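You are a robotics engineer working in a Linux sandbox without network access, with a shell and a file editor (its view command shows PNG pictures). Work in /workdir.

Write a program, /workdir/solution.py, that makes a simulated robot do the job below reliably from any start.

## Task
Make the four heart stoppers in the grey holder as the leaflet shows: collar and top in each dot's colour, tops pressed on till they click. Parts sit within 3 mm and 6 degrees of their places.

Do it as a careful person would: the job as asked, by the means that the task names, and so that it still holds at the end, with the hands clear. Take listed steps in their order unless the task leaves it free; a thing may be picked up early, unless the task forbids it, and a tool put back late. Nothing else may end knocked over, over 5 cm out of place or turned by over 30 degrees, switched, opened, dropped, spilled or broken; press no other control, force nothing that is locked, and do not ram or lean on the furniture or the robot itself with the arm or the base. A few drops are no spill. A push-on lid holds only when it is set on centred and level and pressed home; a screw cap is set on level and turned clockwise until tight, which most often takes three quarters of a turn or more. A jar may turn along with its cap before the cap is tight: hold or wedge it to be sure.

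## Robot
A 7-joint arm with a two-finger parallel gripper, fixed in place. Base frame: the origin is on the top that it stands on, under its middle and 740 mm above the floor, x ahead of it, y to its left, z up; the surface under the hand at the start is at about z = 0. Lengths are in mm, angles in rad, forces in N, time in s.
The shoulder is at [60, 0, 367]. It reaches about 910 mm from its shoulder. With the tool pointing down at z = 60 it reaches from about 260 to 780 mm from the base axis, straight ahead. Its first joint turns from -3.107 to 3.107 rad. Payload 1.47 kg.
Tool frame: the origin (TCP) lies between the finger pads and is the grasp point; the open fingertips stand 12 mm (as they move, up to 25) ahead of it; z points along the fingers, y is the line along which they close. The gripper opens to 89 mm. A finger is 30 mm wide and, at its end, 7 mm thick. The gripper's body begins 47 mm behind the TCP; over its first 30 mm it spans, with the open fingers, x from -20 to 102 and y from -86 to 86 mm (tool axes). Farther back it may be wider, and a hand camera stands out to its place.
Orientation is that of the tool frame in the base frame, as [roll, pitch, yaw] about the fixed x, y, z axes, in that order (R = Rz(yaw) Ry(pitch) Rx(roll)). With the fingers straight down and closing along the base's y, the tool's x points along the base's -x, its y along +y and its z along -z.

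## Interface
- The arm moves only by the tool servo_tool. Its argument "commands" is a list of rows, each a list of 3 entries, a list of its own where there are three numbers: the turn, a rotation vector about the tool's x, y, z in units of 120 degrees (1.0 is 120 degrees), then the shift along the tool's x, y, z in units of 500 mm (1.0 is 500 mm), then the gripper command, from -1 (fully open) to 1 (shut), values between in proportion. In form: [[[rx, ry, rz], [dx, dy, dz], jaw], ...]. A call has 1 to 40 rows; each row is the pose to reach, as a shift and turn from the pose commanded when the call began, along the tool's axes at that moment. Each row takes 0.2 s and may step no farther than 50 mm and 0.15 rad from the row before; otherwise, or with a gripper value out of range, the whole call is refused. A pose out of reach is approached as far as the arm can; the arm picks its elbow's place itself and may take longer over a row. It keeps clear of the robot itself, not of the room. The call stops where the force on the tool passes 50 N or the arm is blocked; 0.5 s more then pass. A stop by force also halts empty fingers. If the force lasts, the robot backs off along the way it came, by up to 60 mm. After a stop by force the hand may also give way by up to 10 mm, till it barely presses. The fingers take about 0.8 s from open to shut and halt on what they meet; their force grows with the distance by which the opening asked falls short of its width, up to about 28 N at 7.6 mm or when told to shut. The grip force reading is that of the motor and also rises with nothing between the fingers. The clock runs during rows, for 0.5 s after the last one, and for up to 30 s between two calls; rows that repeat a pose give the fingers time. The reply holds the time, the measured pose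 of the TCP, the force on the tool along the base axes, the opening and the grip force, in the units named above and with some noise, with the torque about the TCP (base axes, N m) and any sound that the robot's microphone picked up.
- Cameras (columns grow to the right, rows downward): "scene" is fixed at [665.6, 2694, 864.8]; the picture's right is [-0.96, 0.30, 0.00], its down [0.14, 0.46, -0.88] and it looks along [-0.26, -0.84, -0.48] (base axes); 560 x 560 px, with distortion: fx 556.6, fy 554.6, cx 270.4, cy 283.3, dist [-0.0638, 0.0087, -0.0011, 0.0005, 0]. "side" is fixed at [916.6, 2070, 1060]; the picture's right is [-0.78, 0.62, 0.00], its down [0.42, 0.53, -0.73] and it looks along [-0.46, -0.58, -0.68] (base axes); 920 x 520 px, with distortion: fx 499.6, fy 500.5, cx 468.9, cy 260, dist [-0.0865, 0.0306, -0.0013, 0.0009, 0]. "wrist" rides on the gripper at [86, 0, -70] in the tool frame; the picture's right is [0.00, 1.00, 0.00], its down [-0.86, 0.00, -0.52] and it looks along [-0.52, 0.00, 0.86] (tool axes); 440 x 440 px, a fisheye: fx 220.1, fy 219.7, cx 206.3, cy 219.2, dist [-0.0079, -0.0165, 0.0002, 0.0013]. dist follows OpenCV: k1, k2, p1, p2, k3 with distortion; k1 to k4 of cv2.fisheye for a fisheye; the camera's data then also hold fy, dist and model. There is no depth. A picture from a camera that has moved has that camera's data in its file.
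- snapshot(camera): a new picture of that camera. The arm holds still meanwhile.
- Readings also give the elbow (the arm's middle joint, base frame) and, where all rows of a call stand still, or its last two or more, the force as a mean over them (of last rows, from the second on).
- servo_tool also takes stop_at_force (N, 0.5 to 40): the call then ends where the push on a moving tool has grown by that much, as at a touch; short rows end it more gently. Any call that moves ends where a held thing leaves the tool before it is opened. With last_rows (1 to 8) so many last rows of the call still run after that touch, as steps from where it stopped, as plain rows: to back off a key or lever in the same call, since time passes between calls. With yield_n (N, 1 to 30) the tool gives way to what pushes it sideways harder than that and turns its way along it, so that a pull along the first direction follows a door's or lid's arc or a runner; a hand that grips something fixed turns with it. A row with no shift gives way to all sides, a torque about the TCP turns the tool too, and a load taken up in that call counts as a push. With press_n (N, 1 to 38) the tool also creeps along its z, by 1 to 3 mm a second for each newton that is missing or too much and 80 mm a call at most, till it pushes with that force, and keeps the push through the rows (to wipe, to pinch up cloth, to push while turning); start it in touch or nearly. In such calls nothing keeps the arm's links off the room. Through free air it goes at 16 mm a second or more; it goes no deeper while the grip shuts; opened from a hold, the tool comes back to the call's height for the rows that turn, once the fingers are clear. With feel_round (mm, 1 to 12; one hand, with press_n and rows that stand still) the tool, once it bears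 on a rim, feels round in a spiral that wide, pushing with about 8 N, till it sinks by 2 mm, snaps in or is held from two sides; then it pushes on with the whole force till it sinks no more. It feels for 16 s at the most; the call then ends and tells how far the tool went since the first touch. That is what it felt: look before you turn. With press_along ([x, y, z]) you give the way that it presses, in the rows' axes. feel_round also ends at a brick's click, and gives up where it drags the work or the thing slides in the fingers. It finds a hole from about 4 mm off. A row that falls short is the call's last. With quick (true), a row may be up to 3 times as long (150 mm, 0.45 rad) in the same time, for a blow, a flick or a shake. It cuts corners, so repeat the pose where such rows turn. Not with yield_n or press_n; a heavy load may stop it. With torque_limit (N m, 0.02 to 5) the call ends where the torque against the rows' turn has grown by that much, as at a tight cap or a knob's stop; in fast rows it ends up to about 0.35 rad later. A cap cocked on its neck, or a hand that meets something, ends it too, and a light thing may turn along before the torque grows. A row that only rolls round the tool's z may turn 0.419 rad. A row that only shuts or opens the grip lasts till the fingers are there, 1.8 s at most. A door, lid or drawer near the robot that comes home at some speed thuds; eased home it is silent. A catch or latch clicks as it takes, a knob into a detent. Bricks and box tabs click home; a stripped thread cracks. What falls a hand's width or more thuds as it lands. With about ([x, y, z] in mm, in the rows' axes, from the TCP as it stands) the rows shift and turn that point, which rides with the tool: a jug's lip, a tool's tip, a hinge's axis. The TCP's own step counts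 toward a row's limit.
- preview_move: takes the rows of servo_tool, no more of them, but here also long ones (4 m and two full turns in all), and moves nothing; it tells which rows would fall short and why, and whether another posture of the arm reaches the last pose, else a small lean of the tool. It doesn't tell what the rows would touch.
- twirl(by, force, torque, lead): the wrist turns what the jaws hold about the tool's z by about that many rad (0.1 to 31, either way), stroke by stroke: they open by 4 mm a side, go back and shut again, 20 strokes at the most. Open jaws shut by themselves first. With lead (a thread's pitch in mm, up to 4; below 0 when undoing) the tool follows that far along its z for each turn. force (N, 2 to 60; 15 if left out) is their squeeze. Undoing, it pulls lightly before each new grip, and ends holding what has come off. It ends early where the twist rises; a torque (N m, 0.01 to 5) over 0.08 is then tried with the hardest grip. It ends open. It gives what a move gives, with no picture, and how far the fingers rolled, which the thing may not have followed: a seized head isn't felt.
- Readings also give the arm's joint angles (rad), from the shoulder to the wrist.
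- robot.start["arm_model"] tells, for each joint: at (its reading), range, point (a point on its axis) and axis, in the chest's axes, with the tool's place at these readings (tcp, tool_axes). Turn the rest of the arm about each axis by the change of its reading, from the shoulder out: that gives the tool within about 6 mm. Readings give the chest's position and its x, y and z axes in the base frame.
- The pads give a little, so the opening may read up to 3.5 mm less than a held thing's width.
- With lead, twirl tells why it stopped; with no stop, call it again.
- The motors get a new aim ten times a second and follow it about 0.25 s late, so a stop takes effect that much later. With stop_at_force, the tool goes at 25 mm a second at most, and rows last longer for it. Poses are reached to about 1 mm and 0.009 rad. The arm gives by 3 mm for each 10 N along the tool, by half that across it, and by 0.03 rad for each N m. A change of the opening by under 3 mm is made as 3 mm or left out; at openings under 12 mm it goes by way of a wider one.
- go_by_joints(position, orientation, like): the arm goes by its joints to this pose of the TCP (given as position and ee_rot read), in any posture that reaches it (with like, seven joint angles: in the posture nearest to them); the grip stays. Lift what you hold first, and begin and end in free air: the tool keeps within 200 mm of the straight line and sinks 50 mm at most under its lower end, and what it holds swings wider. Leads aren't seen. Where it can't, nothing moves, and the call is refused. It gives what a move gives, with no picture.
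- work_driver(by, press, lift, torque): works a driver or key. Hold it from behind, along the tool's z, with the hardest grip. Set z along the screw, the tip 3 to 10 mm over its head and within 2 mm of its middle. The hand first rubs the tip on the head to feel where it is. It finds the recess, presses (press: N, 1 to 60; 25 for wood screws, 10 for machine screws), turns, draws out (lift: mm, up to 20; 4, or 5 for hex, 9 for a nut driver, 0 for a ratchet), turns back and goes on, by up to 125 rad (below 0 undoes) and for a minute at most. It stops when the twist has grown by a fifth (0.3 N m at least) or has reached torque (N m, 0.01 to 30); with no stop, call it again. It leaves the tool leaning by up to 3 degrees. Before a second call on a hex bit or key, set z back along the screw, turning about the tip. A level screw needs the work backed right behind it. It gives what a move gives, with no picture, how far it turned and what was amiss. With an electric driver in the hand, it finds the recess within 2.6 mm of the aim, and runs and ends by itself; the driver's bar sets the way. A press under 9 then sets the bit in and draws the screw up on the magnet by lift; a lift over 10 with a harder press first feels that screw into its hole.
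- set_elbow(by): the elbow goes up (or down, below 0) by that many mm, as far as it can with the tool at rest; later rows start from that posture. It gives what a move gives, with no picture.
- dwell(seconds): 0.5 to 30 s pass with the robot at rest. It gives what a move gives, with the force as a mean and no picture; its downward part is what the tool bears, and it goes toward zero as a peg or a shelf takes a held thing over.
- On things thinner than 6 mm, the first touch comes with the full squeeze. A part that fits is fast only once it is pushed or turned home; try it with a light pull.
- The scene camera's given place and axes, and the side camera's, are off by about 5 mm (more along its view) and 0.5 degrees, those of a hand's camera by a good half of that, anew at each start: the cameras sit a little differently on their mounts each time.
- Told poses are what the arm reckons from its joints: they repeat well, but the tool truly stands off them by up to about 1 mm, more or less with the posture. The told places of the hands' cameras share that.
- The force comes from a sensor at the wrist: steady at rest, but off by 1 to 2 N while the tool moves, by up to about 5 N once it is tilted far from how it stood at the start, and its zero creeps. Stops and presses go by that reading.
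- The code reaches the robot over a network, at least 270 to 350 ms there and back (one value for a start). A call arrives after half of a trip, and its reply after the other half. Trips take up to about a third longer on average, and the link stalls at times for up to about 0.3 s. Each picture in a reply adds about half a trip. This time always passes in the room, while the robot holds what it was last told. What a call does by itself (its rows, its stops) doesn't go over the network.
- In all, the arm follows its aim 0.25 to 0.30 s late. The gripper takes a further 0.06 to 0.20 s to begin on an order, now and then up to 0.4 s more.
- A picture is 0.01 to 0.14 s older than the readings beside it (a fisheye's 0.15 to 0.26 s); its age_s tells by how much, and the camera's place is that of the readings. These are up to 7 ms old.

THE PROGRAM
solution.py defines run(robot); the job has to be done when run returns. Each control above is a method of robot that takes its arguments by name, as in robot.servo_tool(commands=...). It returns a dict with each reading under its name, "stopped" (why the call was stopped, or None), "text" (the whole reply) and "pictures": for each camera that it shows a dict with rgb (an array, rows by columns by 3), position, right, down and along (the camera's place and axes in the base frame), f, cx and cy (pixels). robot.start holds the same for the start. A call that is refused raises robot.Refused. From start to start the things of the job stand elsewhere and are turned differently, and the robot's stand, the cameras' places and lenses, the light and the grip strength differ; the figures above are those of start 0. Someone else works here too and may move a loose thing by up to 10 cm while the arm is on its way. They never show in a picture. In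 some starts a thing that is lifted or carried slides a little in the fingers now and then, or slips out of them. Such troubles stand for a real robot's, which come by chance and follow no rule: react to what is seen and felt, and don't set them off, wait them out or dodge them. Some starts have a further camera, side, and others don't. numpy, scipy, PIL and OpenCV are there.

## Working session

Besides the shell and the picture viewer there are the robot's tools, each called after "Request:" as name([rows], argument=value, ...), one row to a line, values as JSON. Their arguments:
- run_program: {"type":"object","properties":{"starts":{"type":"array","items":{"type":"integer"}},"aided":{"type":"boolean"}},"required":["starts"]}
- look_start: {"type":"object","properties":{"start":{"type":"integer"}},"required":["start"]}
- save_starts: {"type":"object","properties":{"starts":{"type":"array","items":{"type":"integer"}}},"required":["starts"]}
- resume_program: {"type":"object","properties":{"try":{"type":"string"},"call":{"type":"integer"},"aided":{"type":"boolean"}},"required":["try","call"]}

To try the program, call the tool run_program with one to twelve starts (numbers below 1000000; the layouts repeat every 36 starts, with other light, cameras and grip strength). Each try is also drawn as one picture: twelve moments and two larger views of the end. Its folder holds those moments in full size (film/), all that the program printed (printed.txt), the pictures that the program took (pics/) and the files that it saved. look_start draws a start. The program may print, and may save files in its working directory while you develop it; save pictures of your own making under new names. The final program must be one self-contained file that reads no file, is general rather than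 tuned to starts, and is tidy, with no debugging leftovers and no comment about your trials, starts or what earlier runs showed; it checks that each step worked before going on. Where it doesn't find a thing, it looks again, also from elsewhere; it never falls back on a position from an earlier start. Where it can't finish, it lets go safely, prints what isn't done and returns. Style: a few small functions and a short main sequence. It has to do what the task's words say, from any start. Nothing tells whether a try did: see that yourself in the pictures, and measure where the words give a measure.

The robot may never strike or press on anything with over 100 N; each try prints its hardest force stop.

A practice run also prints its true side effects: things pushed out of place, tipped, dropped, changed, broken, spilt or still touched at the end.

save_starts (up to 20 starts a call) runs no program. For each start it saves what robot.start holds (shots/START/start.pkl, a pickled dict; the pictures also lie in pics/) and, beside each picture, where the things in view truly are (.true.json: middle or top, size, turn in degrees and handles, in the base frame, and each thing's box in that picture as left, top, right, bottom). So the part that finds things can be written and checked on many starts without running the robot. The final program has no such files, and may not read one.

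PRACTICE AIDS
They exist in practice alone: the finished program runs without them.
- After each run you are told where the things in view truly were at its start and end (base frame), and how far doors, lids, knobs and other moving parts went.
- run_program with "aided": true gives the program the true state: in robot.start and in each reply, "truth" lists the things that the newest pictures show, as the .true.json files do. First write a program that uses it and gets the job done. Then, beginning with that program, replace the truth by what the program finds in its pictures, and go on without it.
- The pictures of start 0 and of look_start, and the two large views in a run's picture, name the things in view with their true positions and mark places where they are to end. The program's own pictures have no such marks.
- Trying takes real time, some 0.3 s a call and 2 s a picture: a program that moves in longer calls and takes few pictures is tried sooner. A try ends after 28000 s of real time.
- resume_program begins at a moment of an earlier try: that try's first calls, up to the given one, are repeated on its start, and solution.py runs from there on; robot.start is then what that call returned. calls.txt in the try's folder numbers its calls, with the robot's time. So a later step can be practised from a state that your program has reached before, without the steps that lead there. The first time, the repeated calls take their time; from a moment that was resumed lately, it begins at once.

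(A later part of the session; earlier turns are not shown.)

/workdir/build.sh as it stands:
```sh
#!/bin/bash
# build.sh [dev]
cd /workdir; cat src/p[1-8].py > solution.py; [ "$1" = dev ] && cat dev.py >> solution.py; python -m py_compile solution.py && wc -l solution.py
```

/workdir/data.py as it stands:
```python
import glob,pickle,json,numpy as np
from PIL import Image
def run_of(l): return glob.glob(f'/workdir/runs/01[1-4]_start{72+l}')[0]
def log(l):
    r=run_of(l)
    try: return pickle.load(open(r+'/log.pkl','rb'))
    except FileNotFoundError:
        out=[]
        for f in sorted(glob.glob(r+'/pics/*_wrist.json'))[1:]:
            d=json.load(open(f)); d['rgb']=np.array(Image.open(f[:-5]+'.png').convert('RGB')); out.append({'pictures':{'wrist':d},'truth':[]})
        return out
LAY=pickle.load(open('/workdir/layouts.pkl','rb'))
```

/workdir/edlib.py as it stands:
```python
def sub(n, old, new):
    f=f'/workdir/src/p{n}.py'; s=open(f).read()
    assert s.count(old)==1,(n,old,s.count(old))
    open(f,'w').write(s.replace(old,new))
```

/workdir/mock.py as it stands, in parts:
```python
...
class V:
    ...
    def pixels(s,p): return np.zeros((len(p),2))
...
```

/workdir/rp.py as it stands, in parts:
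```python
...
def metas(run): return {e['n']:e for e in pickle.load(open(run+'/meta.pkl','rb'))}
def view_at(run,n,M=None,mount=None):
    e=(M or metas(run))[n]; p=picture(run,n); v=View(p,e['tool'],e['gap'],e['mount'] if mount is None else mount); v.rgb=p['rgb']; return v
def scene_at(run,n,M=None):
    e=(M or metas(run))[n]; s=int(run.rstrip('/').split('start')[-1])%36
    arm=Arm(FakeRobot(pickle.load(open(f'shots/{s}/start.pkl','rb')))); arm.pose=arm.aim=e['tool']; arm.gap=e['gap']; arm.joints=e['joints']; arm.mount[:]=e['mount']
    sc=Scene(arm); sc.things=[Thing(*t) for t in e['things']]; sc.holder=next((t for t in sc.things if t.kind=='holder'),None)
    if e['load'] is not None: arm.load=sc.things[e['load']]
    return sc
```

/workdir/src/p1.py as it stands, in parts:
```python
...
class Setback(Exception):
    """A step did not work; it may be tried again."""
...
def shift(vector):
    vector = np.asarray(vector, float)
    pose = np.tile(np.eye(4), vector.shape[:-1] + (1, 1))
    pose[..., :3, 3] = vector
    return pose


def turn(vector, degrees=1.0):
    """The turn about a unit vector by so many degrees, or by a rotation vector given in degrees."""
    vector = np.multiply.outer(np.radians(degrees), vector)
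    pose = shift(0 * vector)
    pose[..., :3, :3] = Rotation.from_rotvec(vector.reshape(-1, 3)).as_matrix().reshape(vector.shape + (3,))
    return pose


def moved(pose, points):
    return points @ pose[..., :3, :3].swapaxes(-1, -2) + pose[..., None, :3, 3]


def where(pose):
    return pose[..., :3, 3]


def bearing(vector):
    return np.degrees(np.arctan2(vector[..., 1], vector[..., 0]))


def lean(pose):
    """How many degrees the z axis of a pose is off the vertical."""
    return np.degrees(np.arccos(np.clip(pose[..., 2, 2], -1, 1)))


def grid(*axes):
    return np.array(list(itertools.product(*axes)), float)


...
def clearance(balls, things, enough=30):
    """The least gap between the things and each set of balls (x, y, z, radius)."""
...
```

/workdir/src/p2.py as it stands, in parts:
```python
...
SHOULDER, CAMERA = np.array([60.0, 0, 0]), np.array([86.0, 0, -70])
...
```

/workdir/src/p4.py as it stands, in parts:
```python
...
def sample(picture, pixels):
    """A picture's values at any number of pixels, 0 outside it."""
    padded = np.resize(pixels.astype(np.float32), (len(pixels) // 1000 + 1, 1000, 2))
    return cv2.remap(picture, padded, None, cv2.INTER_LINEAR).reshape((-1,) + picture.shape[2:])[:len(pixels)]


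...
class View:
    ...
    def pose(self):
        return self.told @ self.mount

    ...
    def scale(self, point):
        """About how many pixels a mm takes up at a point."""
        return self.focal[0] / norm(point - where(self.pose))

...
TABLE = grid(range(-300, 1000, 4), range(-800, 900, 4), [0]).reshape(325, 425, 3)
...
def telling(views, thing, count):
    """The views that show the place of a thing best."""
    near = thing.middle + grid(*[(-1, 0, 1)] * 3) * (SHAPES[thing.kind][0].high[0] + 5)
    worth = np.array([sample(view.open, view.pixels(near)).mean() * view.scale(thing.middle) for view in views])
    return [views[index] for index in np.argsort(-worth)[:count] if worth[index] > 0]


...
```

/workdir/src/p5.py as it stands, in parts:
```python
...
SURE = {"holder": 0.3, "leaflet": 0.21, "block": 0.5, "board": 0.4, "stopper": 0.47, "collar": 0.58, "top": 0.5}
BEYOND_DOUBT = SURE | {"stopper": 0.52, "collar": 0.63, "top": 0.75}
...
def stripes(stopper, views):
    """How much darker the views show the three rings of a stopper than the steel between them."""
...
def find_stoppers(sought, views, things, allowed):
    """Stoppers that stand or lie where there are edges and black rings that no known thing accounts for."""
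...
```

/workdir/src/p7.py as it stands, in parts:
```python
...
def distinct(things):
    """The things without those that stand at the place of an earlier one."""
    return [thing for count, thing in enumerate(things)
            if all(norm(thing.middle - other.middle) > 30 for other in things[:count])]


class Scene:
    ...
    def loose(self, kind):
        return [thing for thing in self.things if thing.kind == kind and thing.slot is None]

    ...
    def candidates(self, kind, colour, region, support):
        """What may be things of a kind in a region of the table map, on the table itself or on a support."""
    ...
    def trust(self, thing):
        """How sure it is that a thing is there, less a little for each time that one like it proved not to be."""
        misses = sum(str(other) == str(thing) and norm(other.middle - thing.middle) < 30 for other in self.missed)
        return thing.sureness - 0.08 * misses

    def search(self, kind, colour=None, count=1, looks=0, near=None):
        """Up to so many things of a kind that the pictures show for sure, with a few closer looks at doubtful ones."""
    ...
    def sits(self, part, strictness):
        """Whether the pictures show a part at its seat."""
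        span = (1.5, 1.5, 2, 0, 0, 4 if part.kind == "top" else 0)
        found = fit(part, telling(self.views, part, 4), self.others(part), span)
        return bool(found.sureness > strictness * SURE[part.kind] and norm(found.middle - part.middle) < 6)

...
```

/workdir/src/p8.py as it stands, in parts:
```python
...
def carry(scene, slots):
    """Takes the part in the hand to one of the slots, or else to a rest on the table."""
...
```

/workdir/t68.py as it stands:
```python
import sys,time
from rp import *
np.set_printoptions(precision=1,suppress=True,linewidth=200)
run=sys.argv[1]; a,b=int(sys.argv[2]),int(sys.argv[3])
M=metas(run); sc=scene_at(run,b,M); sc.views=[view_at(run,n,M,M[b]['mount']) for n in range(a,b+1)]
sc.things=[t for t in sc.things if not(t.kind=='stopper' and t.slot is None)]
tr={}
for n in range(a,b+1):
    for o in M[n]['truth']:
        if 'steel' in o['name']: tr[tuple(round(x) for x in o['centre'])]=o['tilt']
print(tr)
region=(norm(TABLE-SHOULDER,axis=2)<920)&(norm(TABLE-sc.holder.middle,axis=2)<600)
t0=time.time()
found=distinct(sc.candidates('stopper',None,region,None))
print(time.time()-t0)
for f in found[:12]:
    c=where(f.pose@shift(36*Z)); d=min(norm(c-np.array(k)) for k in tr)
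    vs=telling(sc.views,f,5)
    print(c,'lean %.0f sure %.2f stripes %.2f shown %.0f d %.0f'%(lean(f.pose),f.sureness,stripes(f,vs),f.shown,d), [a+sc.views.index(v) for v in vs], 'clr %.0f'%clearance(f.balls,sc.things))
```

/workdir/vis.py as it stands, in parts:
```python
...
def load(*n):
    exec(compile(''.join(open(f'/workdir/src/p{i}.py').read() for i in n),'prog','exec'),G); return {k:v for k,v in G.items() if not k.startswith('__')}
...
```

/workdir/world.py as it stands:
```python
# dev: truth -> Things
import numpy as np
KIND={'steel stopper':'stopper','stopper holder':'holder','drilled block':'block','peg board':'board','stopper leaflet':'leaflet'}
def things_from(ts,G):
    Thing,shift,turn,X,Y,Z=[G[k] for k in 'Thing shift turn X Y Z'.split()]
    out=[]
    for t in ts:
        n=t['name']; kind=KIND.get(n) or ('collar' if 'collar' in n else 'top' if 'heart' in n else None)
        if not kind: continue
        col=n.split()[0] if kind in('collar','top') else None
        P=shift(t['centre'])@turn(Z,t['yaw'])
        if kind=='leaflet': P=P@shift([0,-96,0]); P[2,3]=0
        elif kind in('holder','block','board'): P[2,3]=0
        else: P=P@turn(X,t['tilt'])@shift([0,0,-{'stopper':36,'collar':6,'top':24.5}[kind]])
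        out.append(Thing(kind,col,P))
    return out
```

View /workdir/v/m.png

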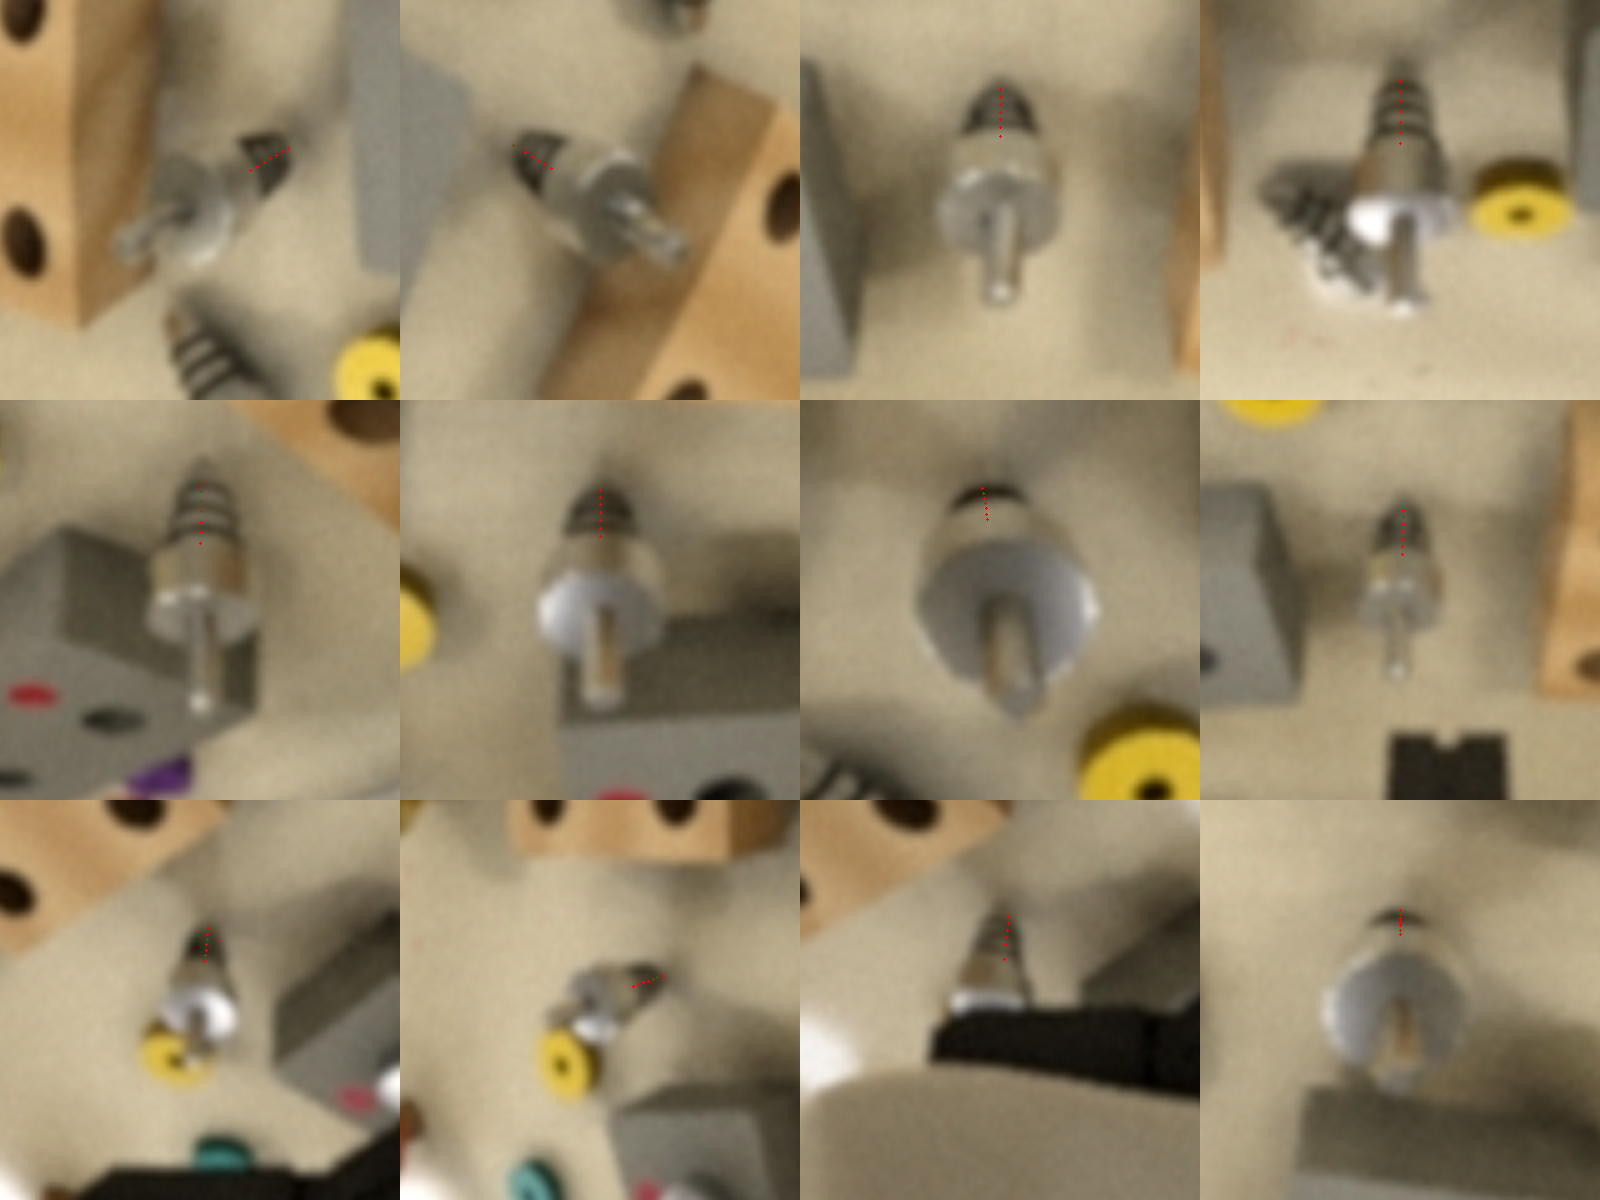

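```bash
cd /workdir && export OMP_NUM_THREADS=1 OPENBLAS_NUM_THREADS=1 && cat > t70.py <<'E'
import sys,time,re,os
from rp import *
import rp
G=find_stoppers.__globals__
G['stripes']=lambda s,v:0
out=[]
runs=sorted(glob.glob('runs/02[4-9]_*')+glob.glob('runs/03[0-2]_*'))[int(sys.argv[1])::2]
for run in runs:
    if not os.path.exists(run+'/meta.pkl'): continue
    L=open(run+'/log.txt').read().split('\n')
    b=[int(re.search(r' p(\d+)\]',l).group(1)) for l in L if 'find stopper' in l]
    a=[int(re.search(r' p(\d+)\]',l).group(1)) for l in L if 'find top purple' in l]
    if not b: continue
    M=metas(run)
    for b in {b[0]}:
        try: sc=scene_at(run,b,M)
        except Exception as e: print(run,e); continue
        sc.views=[view_at(run,n,M,M[b]['mount']) for n in range(1,b+1)]
        sc.things=[t for t in sc.things if not(t.kind=='stopper' and t.slot is None)]
        tr={}
        for n in range(1,b+1):
            for o in M[n]['truth']:
                if 'steel' in o['name']: tr[tuple(round(x) for x in o['centre'])]=o['tilt']
        region=(norm(TABLE-SHOULDER,axis=2)<920)&(norm(TABLE-sc.holder.middle,axis=2)<600)
        found=[]
        for sup in [None]+sc.loose('block'):
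            found+=distinct(sc.candidates('stopper',None,region,sup))[:10 if sup is None else 4]
        for f in found:
            c=where(f.pose@shift(36*Z)); d=min(norm(c-np.array(k)) for k in tr)
            prof=[]
            for v in telling(sc.views,f,8):
                h=np.arange(0,40,0.5)[:,None]
                side=turn(Z,bearing(where(inv(f.pose)@v.pose)))
                px=v.pixels(moved(f.pose@side,h*Z+(5+h/7.5)*X))
                eye=where(inv(f.pose)@v.pose)-20*Z
                prof.append(dict(L=sample(np.log(v.rgb.astype(np.float32)+6).mean(2),px),dark=sample(v.maps['dark'],px),open=sample(v.open,px),scale=v.scale(f.middle),elev=np.degrees(np.arcsin(eye[2]/norm(eye)))))
            out.append(dict(run=run,c=c,lean=lean(f.pose),sure=f.sureness,shown=f.shown,d=d,prof=prof,clr=clearance(f.balls,sc.things),stand=clearance(f.balls,sc.loose('stand'),100),n=len(tr),z=f.pose[2,3]))
        print(run,len(found),flush=True)
pickle.dump(out,open(f'v/st{sys.argv[1]}.pkl','wb'))
E
(python t70.py 0 > v/l0.txt 2>&1 & python t70.py 1 > v/l1.txt 2>&1; wait); tail -2 v/l0.txt v/l1.txt
```

```text
Still running in the background as job /tmp/bash_jobs.1000/6d9a7da8e8fa (pid 10561).
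```

```bash
cd /workdir && tail -n 3 v/l0.txt; tail -n 3 v/l1.txt; ls -la v/st*.pkl; cat > t71.py <<'E'
import pickle,numpy as np
np.set_printoptions(precision=2,suppress=True,linewidth=200)
D=pickle.load(open('v/st0.pkl','rb'))+pickle.load(open('v/st1.pkl','rb'))
T=[e for e in D if e['d']<5]; F=[e for e in D if e['d']>30]
print(len(T),len(F),len(D))
def old(e):
    c=[0]
    for p in e['prof'][:5]:
        i=(np.arange(9.5,31,3.5)*2).astype(int); d=p['dark'][i]*p['open'][i].min()
        c.append(np.mean(d[1::2]-np.maximum(d[:-1:2],d[2::2])))
    return np.mean(np.sort(c)[-2:])
def new(e,key='L',offs=(-1.5,0,1.5),n=5,top=2):
    c=[0]
    for p in e['prof'][:n]:
        b=[]
        for o in offs:
            i=((np.arange(9.5,31,3.5)+o)*2).round().astype(int); d=(-p['L'][i] if key=='L' else p['dark'][i])*p['open'][i].min()
            b.append(np.mean(d[1::2]-np.maximum(d[:-1:2],d[2::2])))
        c.append(max(b))
    return np.mean(np.sort(c)[-top:])
for name,f in [('none',lambda e:0),('old',old),('dark+-',lambda e:new(e,'dark')),('L',lambda e:new(e,'L',(0,))),('L+-',new),('L+-8',lambda e:new(e,n=8))]:
    for sel,nm in ((lambda e:e['lean']<30,'stand'),(lambda e:e['lean']>30,'lie')):
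        t=np.array([[e['sure'],f(e)] for e in T if sel(e)]); g=np.array([[e['sure'],f(e)] for e in F if sel(e) and e['stand']>25])
        print(name,nm,len(t),'true stripes',np.percentile(t[:,1],[2,10,25,50]),'false',np.percentile(g[:,1],[50,90,99,100]),'| total true',np.percentile(t@[1,.5],[0,2,10,25,50]),'false',np.percentile(g@[1,.5],[50,90,99,100]))
print('false with high sure')
for e in sorted(F,key=lambda e:-e['sure'])[:25]: print(e['run'],e['c'],'lean %.0f sure %.2f shown %.0f clr %.0f stand %.0f new %.2f'%(e['lean'],e['sure'],e['shown'],e['clr'],e['stand'],new(e)))
print('true with low sure')
for e in sorted(T,key=lambda e:e['sure'])[:25]: print(e['run'],e['c'],'lean %.0f sure %.2f shown %.0f clr %.0f stand %.0f old %.2f new %.2f'%(e['lean'],e['sure'],e['shown'],e['clr'],e['stand'],old(e),new(e)))
print('true clr',np.percentile([e['clr'] for e in T if e['z']<10 or e['lean']>30],[0,1,5,10]), min(e['stand'] for e in T))
E
python t71.py
```

```text
runs/032_start194 14
runs/032_start204 14
runs/032_start212 14
runs/032_start184 10
runs/032_start201 14
runs/032_start210 10
-rw-r--r-- 1 agent agent 2281987 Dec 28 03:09 v/st0.pkl
-rw-r--r-- 1 agent agent 2175653 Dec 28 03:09 v/st1.pkl
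185 438 628
none stand 180 true stripes [0. 0. 0. 0.] false [0. 0. 0. 0.] | total true [0.34 0.46 0.51 0.56 0.61] false [0.23 0.29 0.32 0.35]
none lie 5 true stripes [0. 0. 0. 0.] false [0. 0. 0. 0.] | total true [0.33 0.34 0.37 0.42 0.44] false [0.21 0.32 0.42 0.45]
old stand 180 true stripes [-0.    0.    0.05  0.16] false [0.   0.   0.01 0.02] | total true [0.34 0.52 0.56 0.61 0.69] false [0.23 0.29 0.32 0.35]
old lie 5 true stripes [0.27 0.32 0.41 0.49] false [0.   0.03 0.09 0.17] | total true [0.54 0.54 0.55 0.57 0.71] false [0.21 0.32 0.42 0.45]
dark+- stand 180 true stripes [0.   0.02 0.09 0.21] false [0.   0.   0.03 0.03] | total true [0.35 0.53 0.57 0.63 0.7 ] false [0.23 0.29 0.32 0.35]
dark+- lie 5 true stripes [0.27 0.32 0.41 0.49] false [0.01 0.06 0.13 0.17] | total true [0.54 0.54 0.55 0.57 0.71] false [0.22 0.33 0.42 0.46]
L stand 180 true stripes [-0.01 -0.    0.09  0.23] false [-0.   -0.    0.01  0.01] | total true [0.34 0.53 0.57 0.63 0.72] false [0.22 0.29 0.32 0.35]
L lie 5 true stripes [0.62 0.73 0.94 1.13] false [-0.    0.01  0.13  0.77] | total true [0.63 0.65 0.73 0.88 1.02] false [0.21 0.33 0.42 0.68]
L+- stand 180 true stripes [-0.01  0.03  0.13  0.3 ] false [-0.    0.    0.03  0.08] | total true [0.36 0.53 0.58 0.65 0.74] false [0.23 0.29 0.35 0.35]
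L+- lie 5 true stripes [0.62 0.75 0.99 1.13] false [-0.    0.04  0.15  0.9 ] | total true [0.63 0.65 0.74 0.91 1.02] false [0.21 0.33 0.42 0.74]
L+-8 stand 180 true stripes [0.01 0.09 0.18 0.33] false [-0.    0.01  0.04  0.09] | total true [0.36 0.54 0.6  0.67 0.76] false [0.23 0.29 0.35 0.35]
L+-8 lie 5 true stripes [0.62 0.75 0.99 1.13] false [0.   0.04 0.19 0.9 ] | total true [0.63 0.65 0.74 0.91 1.02] false [0.21 0.33 0.42 0.74]
false with high sure
runs/032_start201 [-80.93 -16.02  13.1 ] lean 77 sure 0.47 shown 149 clr -17 stand -17 new 0.01
runs/031_start151 [ 224.11 -362.6    13.1 ] lean 77 sure 0.45 shown 167 clr -8 stand 100 new -0.00
runs/032_start212 [ 211.39 -310.7    13.1 ] lean 77 sure 0.44 shown 118 clr -8 stand 100 new -0.01
runs/029_start140 [ 172.49 -315.28   13.1 ] lean 77 sure 0.42 shown 101 clr -8 stand 100 new -0.01
runs/029_start135 [ 274.61 -124.46   13.1 ] lean 77 sure 0.42 shown 132 clr -6 stand 100 new 0.01
runs/031_start145 [255.37 773.35  13.1 ] lean 77 sure 0.40 shown 494 clr 30 stand 100 new -0.00
runs/029_start135 [303.33 -98.42  13.1 ] lean 77 sure 0.40 shown 158 clr -6 stand 100 new 0.00
runs/026_start118 [759.05 240.63  13.1 ] lean 77 sure 0.39 shown 556 clr 30 stand 100 new -0.00
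runs/030_start120 [-107.89  -40.24   13.1 ] lean 77 sure 0.39 shown 41 clr 13 stand 13 new 0.01
runs/025_start7 [ 210.52 -363.81   13.1 ] lean 77 sure 0.38 shown 121 clr -8 stand 100 new -0.00
runs/030_start143 [ 754.14 -394.22   13.1 ] lean 77 sure 0.38 shown 372 clr -5 stand 100 new -0.00
runs/030_start120 [-136.29  144.86   13.1 ] lean 77 sure 0.38 shown 71 clr 30 stand 42 new 0.01
runs/028_start133 [ 181.02 -208.48   13.1 ] lean 77 sure 0.38 shown 362 clr -5 stand 79 new -0.00
runs/025_start113 [ 240.47 -186.59   13.1 ] lean 77 sure 0.37 shown 88 clr -8 stand 100 new 0.00
runs/030_start157 [-66.04 133.43  13.1 ] lean 77 sure 0.37 shown 24 clr -5 stand -5 new 0.03
runs/032_start210 [ 66.43 184.65  36.  ] lean 0 sure 0.37 shown 93 clr -2 stand -2 new -0.00
runs/024_start7 [ 220.86 -362.54   13.1 ] lean 77 sure 0.37 shown 117 clr -8 stand 100 new -0.00
runs/032_start201 [335.91 148.43  13.1 ] lean 77 sure 0.37 shown 358 clr -8 stand 100 new -0.00
runs/032_start204 [ 79.52 188.35  36.  ] lean 0 sure 0.36 shown 46 clr -2 stand -2 new 0.06
runs/025_start110 [-133.33  -79.26   13.1 ] lean 77 sure 0.35 shown 31 clr 30 stand 42 new -0.00
runs/024_start8 [255.91 278.72  36.  ] lean 0 sure 0.35 shown 624 clr 30 stand 100 new -0.00
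runs/031_start165 [-137.29  -78.95   13.1 ] lean 77 sure 0.35 shown 31 clr 30 stand 42 new 0.02
runs/032_start210 [132.85 497.76  13.1 ] lean 77 sure 0.35 shown 639 clr 30 stand 100 new 0.06
runs/024_start29 [252.85 504.9   13.1 ] lean 77 sure 0.35 shown 846 clr 30 stand 100 new -0.01
runs/032_start194 [-103.68  -57.47   13.1 ] lean 77 sure 0.35 shown 34 clr 24 stand 24 new 0.01
true with low sure
runs/032_start201 [142.5  510.03  13.1 ] lean 77 sure 0.33 shown 1030 clr 10 stand 100 old 0.41 new 0.59
runs/032_start201 [495.43 589.45  36.  ] lean 0 sure 0.34 shown 673 clr 29 stand 100 old 0.00 new 0.03
runs/024_start21 [494.14 590.49  36.  ] lean 0 sure 0.39 shown 573 clr 28 stand 100 old 0.27 new 0.29
runs/031_start165 [142.46 509.48  13.1 ] lean 77 sure 0.42 shown 788 clr 10 stand 100 old 0.68 new 0.99
runs/024_start1 [411.46 667.66  36.  ] lean 0 sure 0.44 shown 597 clr 30 stand 100 old 0.30 new 0.33
runs/030_start143 [ 643.12 -308.75   13.1 ] lean 77 sure 0.44 shown 771 clr 4 stand 100 old 0.25 new 1.71
runs/024_start21 [142.02 509.44  13.1 ] lean 77 sure 0.45 shown 787 clr 30 stand 100 old 0.68 new 1.13
runs/025_start112 [411.39 549.94  36.  ] lean 0 sure 0.46 shown 553 clr 21 stand 100 old 0.14 new 0.34
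runs/028_start128 [801.08 332.18  36.  ] lean 0 sure 0.46 shown 548 clr 30 stand 100 old 0.15 new 0.17
runs/031_start145 [410.25 667.05  36.  ] lean 0 sure 0.46 shown 381 clr 30 stand 100 old 0.11 new 0.14
runs/030_start157 [324.27 491.25  13.1 ] lean 77 sure 0.46 shown 841 clr -1 stand 100 old 0.49 new 1.22
runs/026_start108 [633.61  79.75  36.  ] lean 0 sure 0.47 shown 976 clr 30 stand 100 old 0.23 new 0.33
runs/032_start201 [219.91 492.53  36.  ] lean 0 sure 0.47 shown 1069 clr 28 stand 100 old -0.01 new 0.02
runs/031_start165 [218.94 492.84  36.  ] lean 0 sure 0.48 shown 769 clr 29 stand 100 old 0.29 new 0.45
runs/025_start117 [ 405.28 -296.55   36.  ] lean 0 sure 0.49 shown 931 clr 30 stand 100 old 0.15 new 0.17
runs/030_start120 [522.35 231.37  36.  ] lean 0 sure 0.49 shown 817 clr 20 stand 100 old 0.09 new 0.12
runs/031_start165 [494.14 590.21  36.  ] lean 0 sure 0.50 shown 829 clr 29 stand 100 old 0.26 new 0.43
runs/024_start31 [672.9  235.01  36.  ] lean 0 sure 0.50 shown 643 clr 30 stand 100 old 0.32 new 0.46
runs/025_start110 [785.9   88.52  36.  ] lean 0 sure 0.50 shown 881 clr 30 stand 100 old 0.03 new 0.59
runs/032_start184 [410.93 550.42  36.  ] lean 0 sure 0.50 shown 560 clr 22 stand 100 old 0.21 new 0.21
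runs/025_start113 [651.59  38.84  36.  ] lean 0 sure 0.50 shown 611 clr 24 stand 100 old 0.25 new 0.48
runs/025_start7 [ 746.71 -404.76   36.  ] lean 0 sure 0.51 shown 747 clr 19 stand 100 old 0.05 new 0.05
runs/025_start117 [ 556.07 -168.86   36.  ] lean 0 sure 0.51 shown 849 clr 30 stand 100 old 0.15 new 0.32
runs/025_start117 [ 645.07 -199.13   36.  ] lean 0 sure 0.51 shown 827 clr 30 stand 100 old 0.04 new 0.24
runs/026_start119 [123.13 271.4   36.  ] lean 0 sure 0.51 shown 879 clr 30 stand 52 old 0.09 new 0.17
true clr [-0.77  8.98 18.08 22.83] 51.91054000388863
```

```bash
cd /workdir && cat > t72.py <<'E'
import re,glob,numpy as np,collections
np.set_printoptions(precision=2,suppress=True,linewidth=200)
R=collections.defaultdict(list)
for run in sorted(glob.glob('runs/02[4-9]_*')+glob.glob('runs/03*_*')):
    try: L=open(run+'/log.txt').read().split('\n')
    except: continue
    for l in L:
        m=re.search(r'(sits|refit) (?:\w+ )?(stopper|collar|top|holder)\b.*?sure ([-\d.]+)/(\d+) ERR \[([^\]]*)\].*by \[([^\]]*)\]',l)
        if not m: continue
        err=np.linalg.norm([float(x) for x in m.group(5).split()]); by=np.linalg.norm([float(x) for x in m.group(6).split()])
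        ok='true' if err<7 else 'false' if err>15 else 'mid'
        if m.group(1)=='sits' and by>6: ok+='_far'
        if int(m.group(4))<100: continue
        R[m.group(1),m.group(2),ok].append((float(m.group(3)),run,l[:14]))
for k in sorted(R):
    v=sorted(R[k]); s=np.array([x[0] for x in v])
    print(k,len(s),np.percentile(s,[0,1,5,50,95,99,100]),[x[1][5:]+x[2] for x in (v[:3] if 'true' in k[2] else v[-3:])])
E
python t72.py
```

```text
('refit', 'collar', 'true') 590 [0.05 0.53 0.66 0.92 1.02 1.06 1.08] ['025_start112[366s p47]   r', '025_start112[139s p22]   r', '030_start143[331s p46]   r']
('refit', 'holder', 'mid') 2 [0.14 0.14 0.14 0.16 0.17 0.17 0.17] ['032_start201[2518s p260]  ', '032_start201[594s p65]   r']
('refit', 'holder', 'true') 1423 [0.17 0.2  0.36 0.47 0.62 0.66 0.71] ['024_start31[372s p52]   r', '029_start140[580s p68]   r', '024_start21[384s p47]   r']
('refit', 'stopper', 'true') 605 [0.23 0.32 0.45 0.65 0.83 0.89 0.97] ['025_start7[340s p43]   r', '031_start151[383s p46]   r', '030_start143[137s p24]   r']
('refit', 'top', 'false') 16 [0.04 0.04 0.06 0.44 0.76 0.77 0.77] ['029_start136[820s p91]   r', '029_start136[824s p92]   r', '029_start136[820s p91]   r']
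('refit', 'top', 'mid') 3 [0.27 0.27 0.27 0.27 0.29 0.29 0.29] ['024_start7[1118s p155]  ', '024_start7[2421s p328]  ', '024_start7[2632s p360]  ']
('refit', 'top', 'true') 2501 [0.33 0.47 0.57 0.85 1.12 1.2  1.36] ['024_start7[1488s p209]  ', '030_start172[273s p31]   r', '028_start133[652s p84]   r']
('sits', 'collar', 'false') 154 [0.14 0.14 0.17 0.21 0.25 0.26 0.27] ['032_start212[562s p84]   s', '024_start21[716s p86]   s', '031_start173[441s p61]   s']
('sits', 'collar', 'false_far') 17 [0.19 0.19 0.19 0.23 0.26 0.26 0.26] ['032_start212[406s p59]   s', '030_start157[639s p88]   s', '031_start145[912s p119]   ']
('sits', 'collar', 'true') 93 [1.   1.01 1.03 1.11 1.17 1.18 1.18] ['025_start111[859s p104]   ', '030_start150[1212s p158]  ', '028_start127[1006s p130]  ']
('sits', 'stopper', 'false') 218 [0.17 0.18 0.2  0.27 0.3  0.31 0.33] ['030_start150[335s p46]   s', '030_start172[56s p14]   si', '032_start210[60s p14]   si']
('sits', 'stopper', 'false_far') 18 [0.23 0.23 0.24 0.29 0.33 0.35 0.35] ['029_start136[55s p14]   si', '032_start201[1193s p129]  ', '032_start201[854s p97]   s']
('sits', 'stopper', 'true') 178 [0.49 0.5  0.54 0.64 0.8  0.87 0.9 ] ['032_start201[1587s p165]  ', '032_start201[854s p97]   s', '026_start108[756s p95]   s']
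('sits', 'top', 'false') 80 [0.1  0.11 0.12 0.16 0.53 0.54 0.54] ['029_start136[1833s p281]  ', '029_start136[2212s p370]  ', '029_start136[2261s p383]  ']
('sits', 'top', 'false_far') 32 [0.11 0.12 0.14 0.17 0.21 0.23 0.23] ['029_start140[862s p103]   ', '029_start140[862s p103]   ', '028_start133[1324s p167]  ']
('sits', 'top', 'true') 310 [0.66 0.67 0.68 0.81 0.96 0.99 1.02] ['028_start128[2358s p357]  ', '030_start142[1103s p128]  ', '030_start172[1300s p154]  ']
```

```bash
cd /workdir && export OMP_NUM_THREADS=1 OPENBLAS_NUM_THREADS=1 && cp -r src src_032 && cat edlib.py && python - <<'E'
from edlib import sub
sub(5,'"stopper": 0.47, "collar": 0.58','"stopper": 0.42, "collar": 0.58')
sub(5,'''    heights, contrasts = np.arange(9.5, 31, 3.5)[:, None], [0]
    for view in views:
        side = turn(Z, bearing(where(inv(stopper.pose) @ view.pose)))
        pixels = view.pixels(moved(stopper.pose @ side, heights * Z + (5 + heights / 7.5) * X))
        dark = sample(view.maps["dark"], pixels) * sample(view.open, pixels).min()
        contrasts.append(np.mean(dark[1::2] - np.maximum(dark[:-1:2], dark[2::2])))
''','''    heights, contrasts = grid(np.arange(9.5, 31, 3.5), (-1.5, 0, 1.5)).sum(1, keepdims=True), [0]
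    for view in views:
        side = turn(Z, bearing(where(inv(stopper.pose) @ view.pose)))
        pixels = view.pixels(moved(stopper.pose @ side, heights * Z + (5 + heights / 7.5) * X))
        dark = sample(view.maps["dark"], pixels).reshape(-1, 3) * sample(view.open, pixels).min()
        contrasts.append((dark[1::2] - np.maximum(dark[:-1:2], dark[2::2])).mean(0).max())
''')
sub(5,'''        stopper.sureness += stripes(stopper, telling(views, stopper, 5)) / 2
''','''        rings = stripes(stopper, telling(views, stopper, 5))
        stopper.sureness += rings / 2 if stopper.upright else rings - 0.1
''')
sub(7,'''                     for height in (140, 200) for spin in range(0, 360, 60)])
''','''                     for height in (140, 200) for spin in range(0, 360, 60)])
BESIDE_STAND = (abs(TABLE - 42 * Y) > (150, 185, 0)).any(2)
''')
sub(7,'''        region = norm(TABLE - SHOULDER, axis=2) < 920
''','''        region = BESIDE_STAND & (norm(TABLE - SHOULDER, axis=2) < 920)
''')
sub(7,'''            found = distinct(sorted(found, key=self.trust, reverse=True))[:count]
            doubtful = [thing for thing in found if self.trust(thing) < BEYOND_DOUBT[kind]]
''','''            found = distinct(sorted(found, key=self.trust, reverse=True))
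            doubtful = [thing for thing in found[:count] if self.trust(thing) < BEYOND_DOUBT[kind]]
''')
sub(7,'''        return [thing for thing in found if thing.sureness > SURE[kind]]
''','''        return [thing for thing in found if thing.sureness > SURE[kind]][:count]
''')
sub(7,'self.sits(stack[-1], 0.6)','self.sits(stack[-1], 0.85)')
sub(8,'''            return carry(scene, slots)
    raise Setback("none of''','''            return carry(scene, slots)
    scene.missed += [replace(part) for part in ready + lying]
    raise Setback("none of''')
E
./build.sh dev; python t68.py runs/032_start201 1 25 | head -8; python t68.py runs/032_start201 1 43 | head -8; sed -i 's/^region=(norm/region=BESIDE_STAND\&(norm/' t68.py;  python t68.py runs/032_start201 1 25 | head -8; python t68.py runs/032_start201 1 43 | head -8
```

```text
def sub(n, old, new):
    f=f'/workdir/src/p{n}.py'; s=open(f).read()
    assert s.count(old)==1,(n,old,s.count(old))
    open(f,'w').write(s.replace(old,new))
1532 solution.py
{(331, 725, 36): 0, (142, 510, 13): 77, (495, 590, 36): 0, (219, 493, 36): 0}
15.42703652381897
[330.8 725.5  36. ] lean 0 sure 0.47 stripes 0.00 shown 562 d 1 [16, 15, 14, 3, 2] clr 30
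[219.5 492.8  36. ] lean 0 sure 0.35 stripes 0.00 shown 770 d 0 [12, 14, 16, 15, 1] clr 29
[494.6 589.3  36. ] lean 0 sure 0.29 stripes 0.00 shown 574 d 1 [15, 11, 14, 1, 3] clr 29
[327.8 173.1  13.1] lean 77 sure 0.27 stripes 0.02 shown 322 d 339 [21, 22, 18, 23, 12] clr -8
[ -4.6 -58.4  13.1] lean 77 sure 0.22 stripes 0.01 shown 30 d 587 [20, 10, 9, 21, 8] clr -15
[-126.   144.9   13.1] lean 77 sure 0.22 stripes 0.00 shown 150 d 453 [2, 20, 17, 21, 3] clr 30
{(331, 725, 36): 0, (142, 510, 13): 77, (495, 590, 36): 0, (219, 493, 36): 0}
17.3802809715271
[142.1 510.3  13.1] lean 77 sure 0.62 stripes 0.39 shown 1025 d 0 [30, 38, 34, 35, 39] clr 10
[330.8 725.9  36. ] lean 0 sure 0.60 stripes 0.11 shown 799 d 1 [27, 26, 34, 16, 15] clr 30
[219.9 492.5  36. ] lean 0 sure 0.48 stripes 0.02 shown 1069 d 1 [38, 30, 35, 12, 14] clr 28
[-80.4 -16.   13.1] lean 77 sure 0.40 stripes 0.02 shown 147 d 571 [36, 43, 42, 32, 33] clr -17
[495.4 589.4  36. ] lean 0 sure 0.35 stripes 0.02 shown 673 d 1 [26, 15, 27, 11, 34] clr 29
[-98.4 139.7  36. ] lean 0 sure 0.30 stripes 0.00 shown 162 d 442 [37, 36, 32, 33, 2] clr -2
{(331, 725, 36): 0, (142, 510, 13): 77, (495, 590, 36): 0, (219, 493, 36): 0}
16.268044471740723
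[143.  509.2  13.1] lean 77 sure 0.50 stripes 0.25 shown 788 d 1 [14, 12, 17, 16, 3] clr 10
[330.8 725.3  36. ] lean 0 sure 0.47 stripes 0.00 shown 562 d 0 [16, 15, 14, 3, 2] clr 30
[219.5 492.8  36. ] lean 0 sure 0.35 stripes 0.00 shown 770 d 1 [12, 14, 16, 15, 1] clr 29
[494.6 589.3  36. ] lean 0 sure 0.29 stripes 0.00 shown 574 d 1 [15, 11, 14, 1, 3] clr 29
[327.8 173.1  13.1] lean 77 sure 0.27 stripes 0.02 shown 322 d 339 [21, 22, 18, 23, 12] clr -8
[152.5 388.1  36. ] lean 0 sure 0.24 stripes 0.00 shown 891 d 124 [14, 13, 11, 12, 16] clr -2
{(331, 725, 36): 0, (142, 510, 13): 77, (495, 590, 36): 0, (219, 493, 36): 0}
17.467965364456177
[142.5 510.1  13.1] lean 77 sure 0.65 stripes 0.42 shown 1030 d 1 [30, 38, 34, 35, 39] clr 10
[330.7 725.9  36. ] lean 0 sure 0.60 stripes 0.11 shown 800 d 1 [27, 26, 34, 16, 15] clr 30
[220.  492.6  36. ] lean 0 sure 0.48 stripes 0.02 shown 1069 d 1 [38, 30, 35, 12, 14] clr 29
[495.4 589.5  36. ] lean 0 sure 0.35 stripes 0.02 shown 673 d 1 [26, 15, 27, 11, 34] clr 29
[336.  148.6  13.1] lean 77 sure 0.27 stripes 0.00 shown 361 d 364 [21, 28, 22, 18, 29] clr -8
[334.2  69.7  13.1] lean 77 sure 0.22 stripes 0.00 shown 435 d 439 [29, 21, 18, 22, 28] clr -5
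```

```bash
cd /workdir && export OMP_NUM_THREADS=1 OPENBLAS_NUM_THREADS=1 && (python mock.py 21 3 > v/m0.txt 2>&1 & python mock.py 7 30 > v/m1.txt 2>&1; wait); tail -n 4 v/m0.txt v/m1.txt | cut -c1-200; grep -E "SETBACK|TRUTH|PICK|SET DOWN|study" runs/032_start212/log.txt | cut -c1-160 | head -50
```

```text
==> v/m0.txt <==
   picks 17 calls 299 t 52 [[-181, -91], [-249, -346], [75, -64], [338, -68], [-154, -380]]
layout 3
All four heart stoppers are made.
   picks 16 calls 293 t 46 [[-140, -243], [-362, -343], [-170, -340], [304, -43]]

==> v/m1.txt <==
   pick red top [270. -87.  10.] cost 11.5 w49/67 tilt 30
   pick purple top [321. 313.  10.] cost 9.3 w48/66 tilt 7
All four heart stoppers are made.
   picks 19 calls 328 t 65 [[-71, -351], [-263, -358], [-263, -142], [-263, -262], [-103, -198], [-263, -191], [25, -71]]
[139s p25] PICK stopper [ 669.4 -252.6   41. ] cost 1.5 width 26/44 tilt 0 [-0.4  0.8  0.   1.3 -0.   1.  -0.1]
[206s p30] PICK stopper [ 720.2 -278.    41. ] cost 1.7 width 26/44 tilt 0 [-0.4  1.2  0.   0.7 -0.   1.3 -0.1]
[253s p35] PICK stopper [ 454.3 -155.1   41. ] cost 1.9 width 26/44 tilt 0 [-0.4  0.1  0.   2.4 -0.   0.6 -0.1]
[297s p40] PICK stopper [ 744.9 -397.2   41. ] cost 3.6 width 26/44 tilt 20 [-0.6  1.   0.   1.1  0.1  0.7 -0.4]
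[354s p47]   study red top [ 101.  -313.3   20. ] lean 118 sure 0.83/662 ERR [ 1.  -0.3 -0. ] tilt 119 dyaw 2
[354s p47] PICK red top [ 101.  -313.3   20. ] cost 5.1 width 48/66 tilt 38 [-1.9  0.3 -0.1  2.4  0.7  1.   0.3]
[371s p49] SETBACK the red top is no longer where it was
[498s p72]   study purple top [ 561.8 -411.5   13.4] lean 83 sure 0.76/1027 ERR [ 0.8 -0.5 -0.6] tilt 82 dyaw -1
[498s p72] PICK purple top [ 561.8 -411.5   13.4] cost 7.2 width 48/58 tilt 36 [-0.4  0.7 -0.   1.8 -0.9  0.7  1.5]
[524s p74] SETBACK the purple top could not be gripped
[655s p97]   study purple top [ 561.7 -411.4   13.7] lean 81 sure 0.77/1050 ERR [ 0.7 -0.4 -0.3] tilt 82 dyaw 0
[655s p97] PICK purple top [ 561.7 -411.4   13.7] cost 9.3 width 49/67 tilt 9 [-0.7  1.  -0.1  1.   0.1  1.2  2.1]
[688s p99] SET DOWN [ 450.7 -110.7   11.3] lean 93 tool tilt 20
[711s p103]   study yellow top [ 391.6 -423.1   11.1] lean 92 sure 0.84/889 ERR [-0.4 -1.1  1.1] tilt 93 dyaw 0
[711s p103] PICK yellow top [ 391.6 -423.1   11.1] cost 8.9 width 49/67 tilt 3 [-0.9  0.5  0.   2.  -0.1  0.6 -0.6]
[744s p105] SET DOWN [ 578.7 -177.3   11.3] lean 93 tool tilt 3
[766s p109]   study red top [  50.9 -370.9   10.4] lean 92 sure 0.95/478 ERR [-0.1 -0.9  0.4] tilt 93 dyaw 0
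[766s p109] PICK red top [  50.9 -370.9   10.4] cost 4.6 width 48/66 tilt 42 [-1.9  0.6 -0.   1.8  0.4  1.4  0.3]
[802s p111] SET DOWN [  84. -480.    0.] lean 0 tool tilt 50
[825s p115]   study purple top [ 468.7 -127.8   10. ] lean 93 sure 0.77/1050 ERR [0.7 0.2 0. ] tilt 93 dyaw 1
[825s p115] PICK purple top [ 468.7 -127.8   10. ] cost 4.0 width 48/66 tilt 33 [-0.4  0.7 -0.   1.6  0.2  1.4  0.2]
[859s p117] SET DOWN [ 500. -192.    0.] lean 0 tool tilt 60
[880s p121]   study yellow top [ 596.6 -160.6   10.6] lean 93 sure 0.84/889 ERR [ 0.6 -0.6  0.6] tilt 93 dyaw 1
[880s p121] PICK yellow top [ 596.6 -160.6   10.6] cost 4.0 width 48/66 tilt 33 [-0.   1.   0.   1.2 -0.5  1.4 -0.6]
[907s p123] SETBACK the yellow top left the fingers
[1005s p144]   study yellow top [ 589.  -158.4   10. ] lean 94 sure 0.90/860 ERR [-0.  -0.4  0. ] tilt 93 dyaw 0
[1005s p144] PICK yellow top [ 589.  -158.4   10. ] cost 4.6 width 48/66 tilt 44 [ 0.1  1.3 -0.1  0.7 -0.4  1.7  2.4]
[1046s p146] SET DOWN [ 308. -160.    0.] lean 0 tool tilt 50
[1066s p150]   study teal top [ 221.4 -431.     9.2] lean 93 sure 0.88/669 ERR [ 0.4  0.  -0.8] tilt 93 dyaw 1
[1066s p150] PICK teal top [ 221.4 -431.     9.2] cost 5.1 width 48/66 tilt 13 [-1.1  0.5  0.   2.  -0.2  0.8 -0.7]
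[1104s p152] SET DOWN [ 372. -128.    0.] lean 0 tool tilt 80
[1117s p154] PICK red collar [ 714.8 -133.3    6. ] cost 1.0 width 30/48 tilt 0 [-0.2  0.9 -0.1  1.2  0.1  1.   1.9]
[1159s p159] PICK yellow collar [ 527.6 -391.7    6. ] cost 0.9 width 30/48 tilt 0 [-0.7  0.7 -0.   1.6  0.   0.8  1.1]
[1198s p164] PICK teal collar [ 352. -403.    6.] cost 1.1 width 30/48 tilt 0 [-0.9  0.4 -0.1  2.1  0.1  0.6  1.1]
[1238s p169] PICK purple collar [ 397.1 -204.1    6. ] cost 1.6 width 30/48 tilt 10 [-0.5  0.3  0.   2.3 -0.   0.7 -0. ]
[1290s p176]   study red top [  85.4 -480.1   24.5] lean 0 sure 0.97/522 ERR [ 0.4 -0.1 -0.5] tilt 0 dyaw 1
[1290s p176] PICK red top [  85.4 -480.1   24.5] cost 0.7 width 18/36 tilt 0 [-1.5  0.3 -0.   2.2  0.   0.6  0. ]
[1364s p183]   study purple top [ 501.4 -192.2   24.5] lean 0 sure 0.76/886 ERR [ 1.4 -1.2 -0.5] tilt 0 dyaw -1
[1364s p183] PICK purple top [ 501.4 -192.2   24.5] cost 1.0 width 18/36 tilt 0 [-0.4  0.3 -0.   2.2  0.   0.6  0.1]
[1415s p190]   study yellow top [ 308.9 -157.3   24.5] lean 0 sure 0.90/860 ERR [ 0.9 -0.3 -0.5] tilt 0 dyaw 3
[1415s p190] PICK yellow top [ 308.9 -157.3   24.5] cost 2.0 width 18/36 tilt 10 [-0.4 -0.1 -0.3  2.7  0.2  0.6  0.7]
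[1471s p197]   study teal top [ 373.9 -127.6   24.5] lean 0 sure 0.88/669 ERR [ 0.9 -0.6 -0.5] tilt 0 dyaw 2
[1471s p197] PICK teal top [ 373.9 -127.6   24.5] cost 1.5 width 18/36 tilt 10 [-0.3  0.1 -0.2  2.5  0.2  0.7  0.4]
```

```bash
cd /workdir && grep -nE "p(47|48|49|72|73|74|122|123)\]" runs/032_start212/log.txt | cut -c1-220; grep -n "TRUTH" runs/032_start212/log.txt | head
```

```text
68:[354s p47]   find top red ['[ 101.  -313.3   20. ] l117 0.82']
69:[354s p47]   study red top [ 101.  -313.3   20. ] lean 118 sure 0.83/662 ERR [ 1.  -0.3 -0. ] tilt 119 dyaw 2
70:[354s p47] PICK red top [ 101.  -313.3   20. ] cost 5.1 width 48/66 tilt 38 [-1.9  0.3 -0.1  2.4  0.7  1.   0.3]
71:[367s p48]   refit red top [ 101.  -313.8   20. ] lean 118 sure 0.67/285 ERR [ 1.  -0.8 -0. ] tilt 119 dyaw -1 by [ 0.  -0.6  0. ]
72:[367s p48]   refit red top [ 101.  -313.4   20. ] lean 118 sure 0.81/779 ERR [ 1.  -0.4 -0. ] tilt 119 dyaw 1 by [-0.   0.4  0. ]
73:[371s p49]   refit red top [ 113.4 -306.9   20. ] lean 118 sure 0.16/333 ERR [62.4 63.1 10. ] tilt 93 dyaw -18 by [12.4  6.6  0. ]
74:[371s p49] SETBACK the red top is no longer where it was
75:[375s p49] SURVEY collar
99:[498s p72]   find top purple ['[ 561.7 -411.4   13. ] l83 0.76']
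100:[498s p72]   study purple top [ 561.8 -411.5   13.4] lean 83 sure 0.76/1027 ERR [ 0.8 -0.5 -0.6] tilt 82 dyaw -1
101:[498s p72] PICK purple top [ 561.8 -411.5   13.4] cost 7.2 width 48/58 tilt 36 [-0.4  0.7 -0.   1.8 -0.9  0.7  1.5]
102:[510s p73]   refit purple top [ 561.2 -411.6   13.4] lean 83 sure 0.73/256 ERR [ 0.2 -0.6 -0.6] tilt 82 dyaw -2 by [-0.6 -0.2 -0. ]
103:[510s p73]   refit purple top [ 561.4 -411.7   13.4] lean 83 sure 0.75/879 ERR [ 0.4 -0.7 -0.6] tilt 82 dyaw -1 by [ 0.2 -0.1  0. ]
104:[514s p74]   refit purple top [ 561.8 -411.4   13.4] lean 83 sure 0.86/282 ERR [ 0.8 -0.4 -0.6] tilt 82 dyaw -3 by [0.4 0.3 0. ]
105:[514s p74]   refit purple top [ 561.5 -411.3   13.4] lean 83 sure 0.87/943 ERR [ 0.5 -0.3 -0.6] tilt 82 dyaw -1 by [-0.2  0.1  0. ]
106:[520s p74]     servo_tool call 204 [564.7, -392.7, 40.8] F [0.3, 0.2, 0.3] gap 58.5 stopped in row 21: t []
107:[524s p74] SETBACK the purple top could not be gripped
108:[527s p74] SURVEY collar
189:[893s p122]   refit yellow top [ 596.8 -159.7   10.6] lean 93 sure 0.82/270 ERR [0.8 0.3 0.6] tilt 93 dyaw 1 by [0.2 0.9 0. ]
190:[893s p122]   refit yellow top [ 596.5 -160.2   10.6] lean 93 sure 0.90/799 ERR [ 0.5 -0.2  0.6] tilt 93 dyaw 1 by [-0.3 -0.5  0. ]
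191:[897s p123]   refit yellow top [ 596.8 -159.5   10.6] lean 93 sure 0.80/332 ERR [0.8 0.5 0.6] tilt 93 dyaw 1 by [0.3 0.7 0. ]
192:[897s p123]   refit yellow top [ 596.6 -160.    10.6] lean 93 sure 0.90/1116 ERR [ 0.6 -0.   0.6] tilt 93 dyaw 1 by [-0.2 -0.5  0. ]
193:[907s p123]     servo_tool call 355 [616.1, -138.4, 71.1] F [0.5, -0.1, -0.2] gap 0.0 stopped in row 6: the held thing left the tool; the commanded pose is  []
194:[907s p123] SETBACK the yellow top left the fingers
195:[910s p123] SURVEY collar
```

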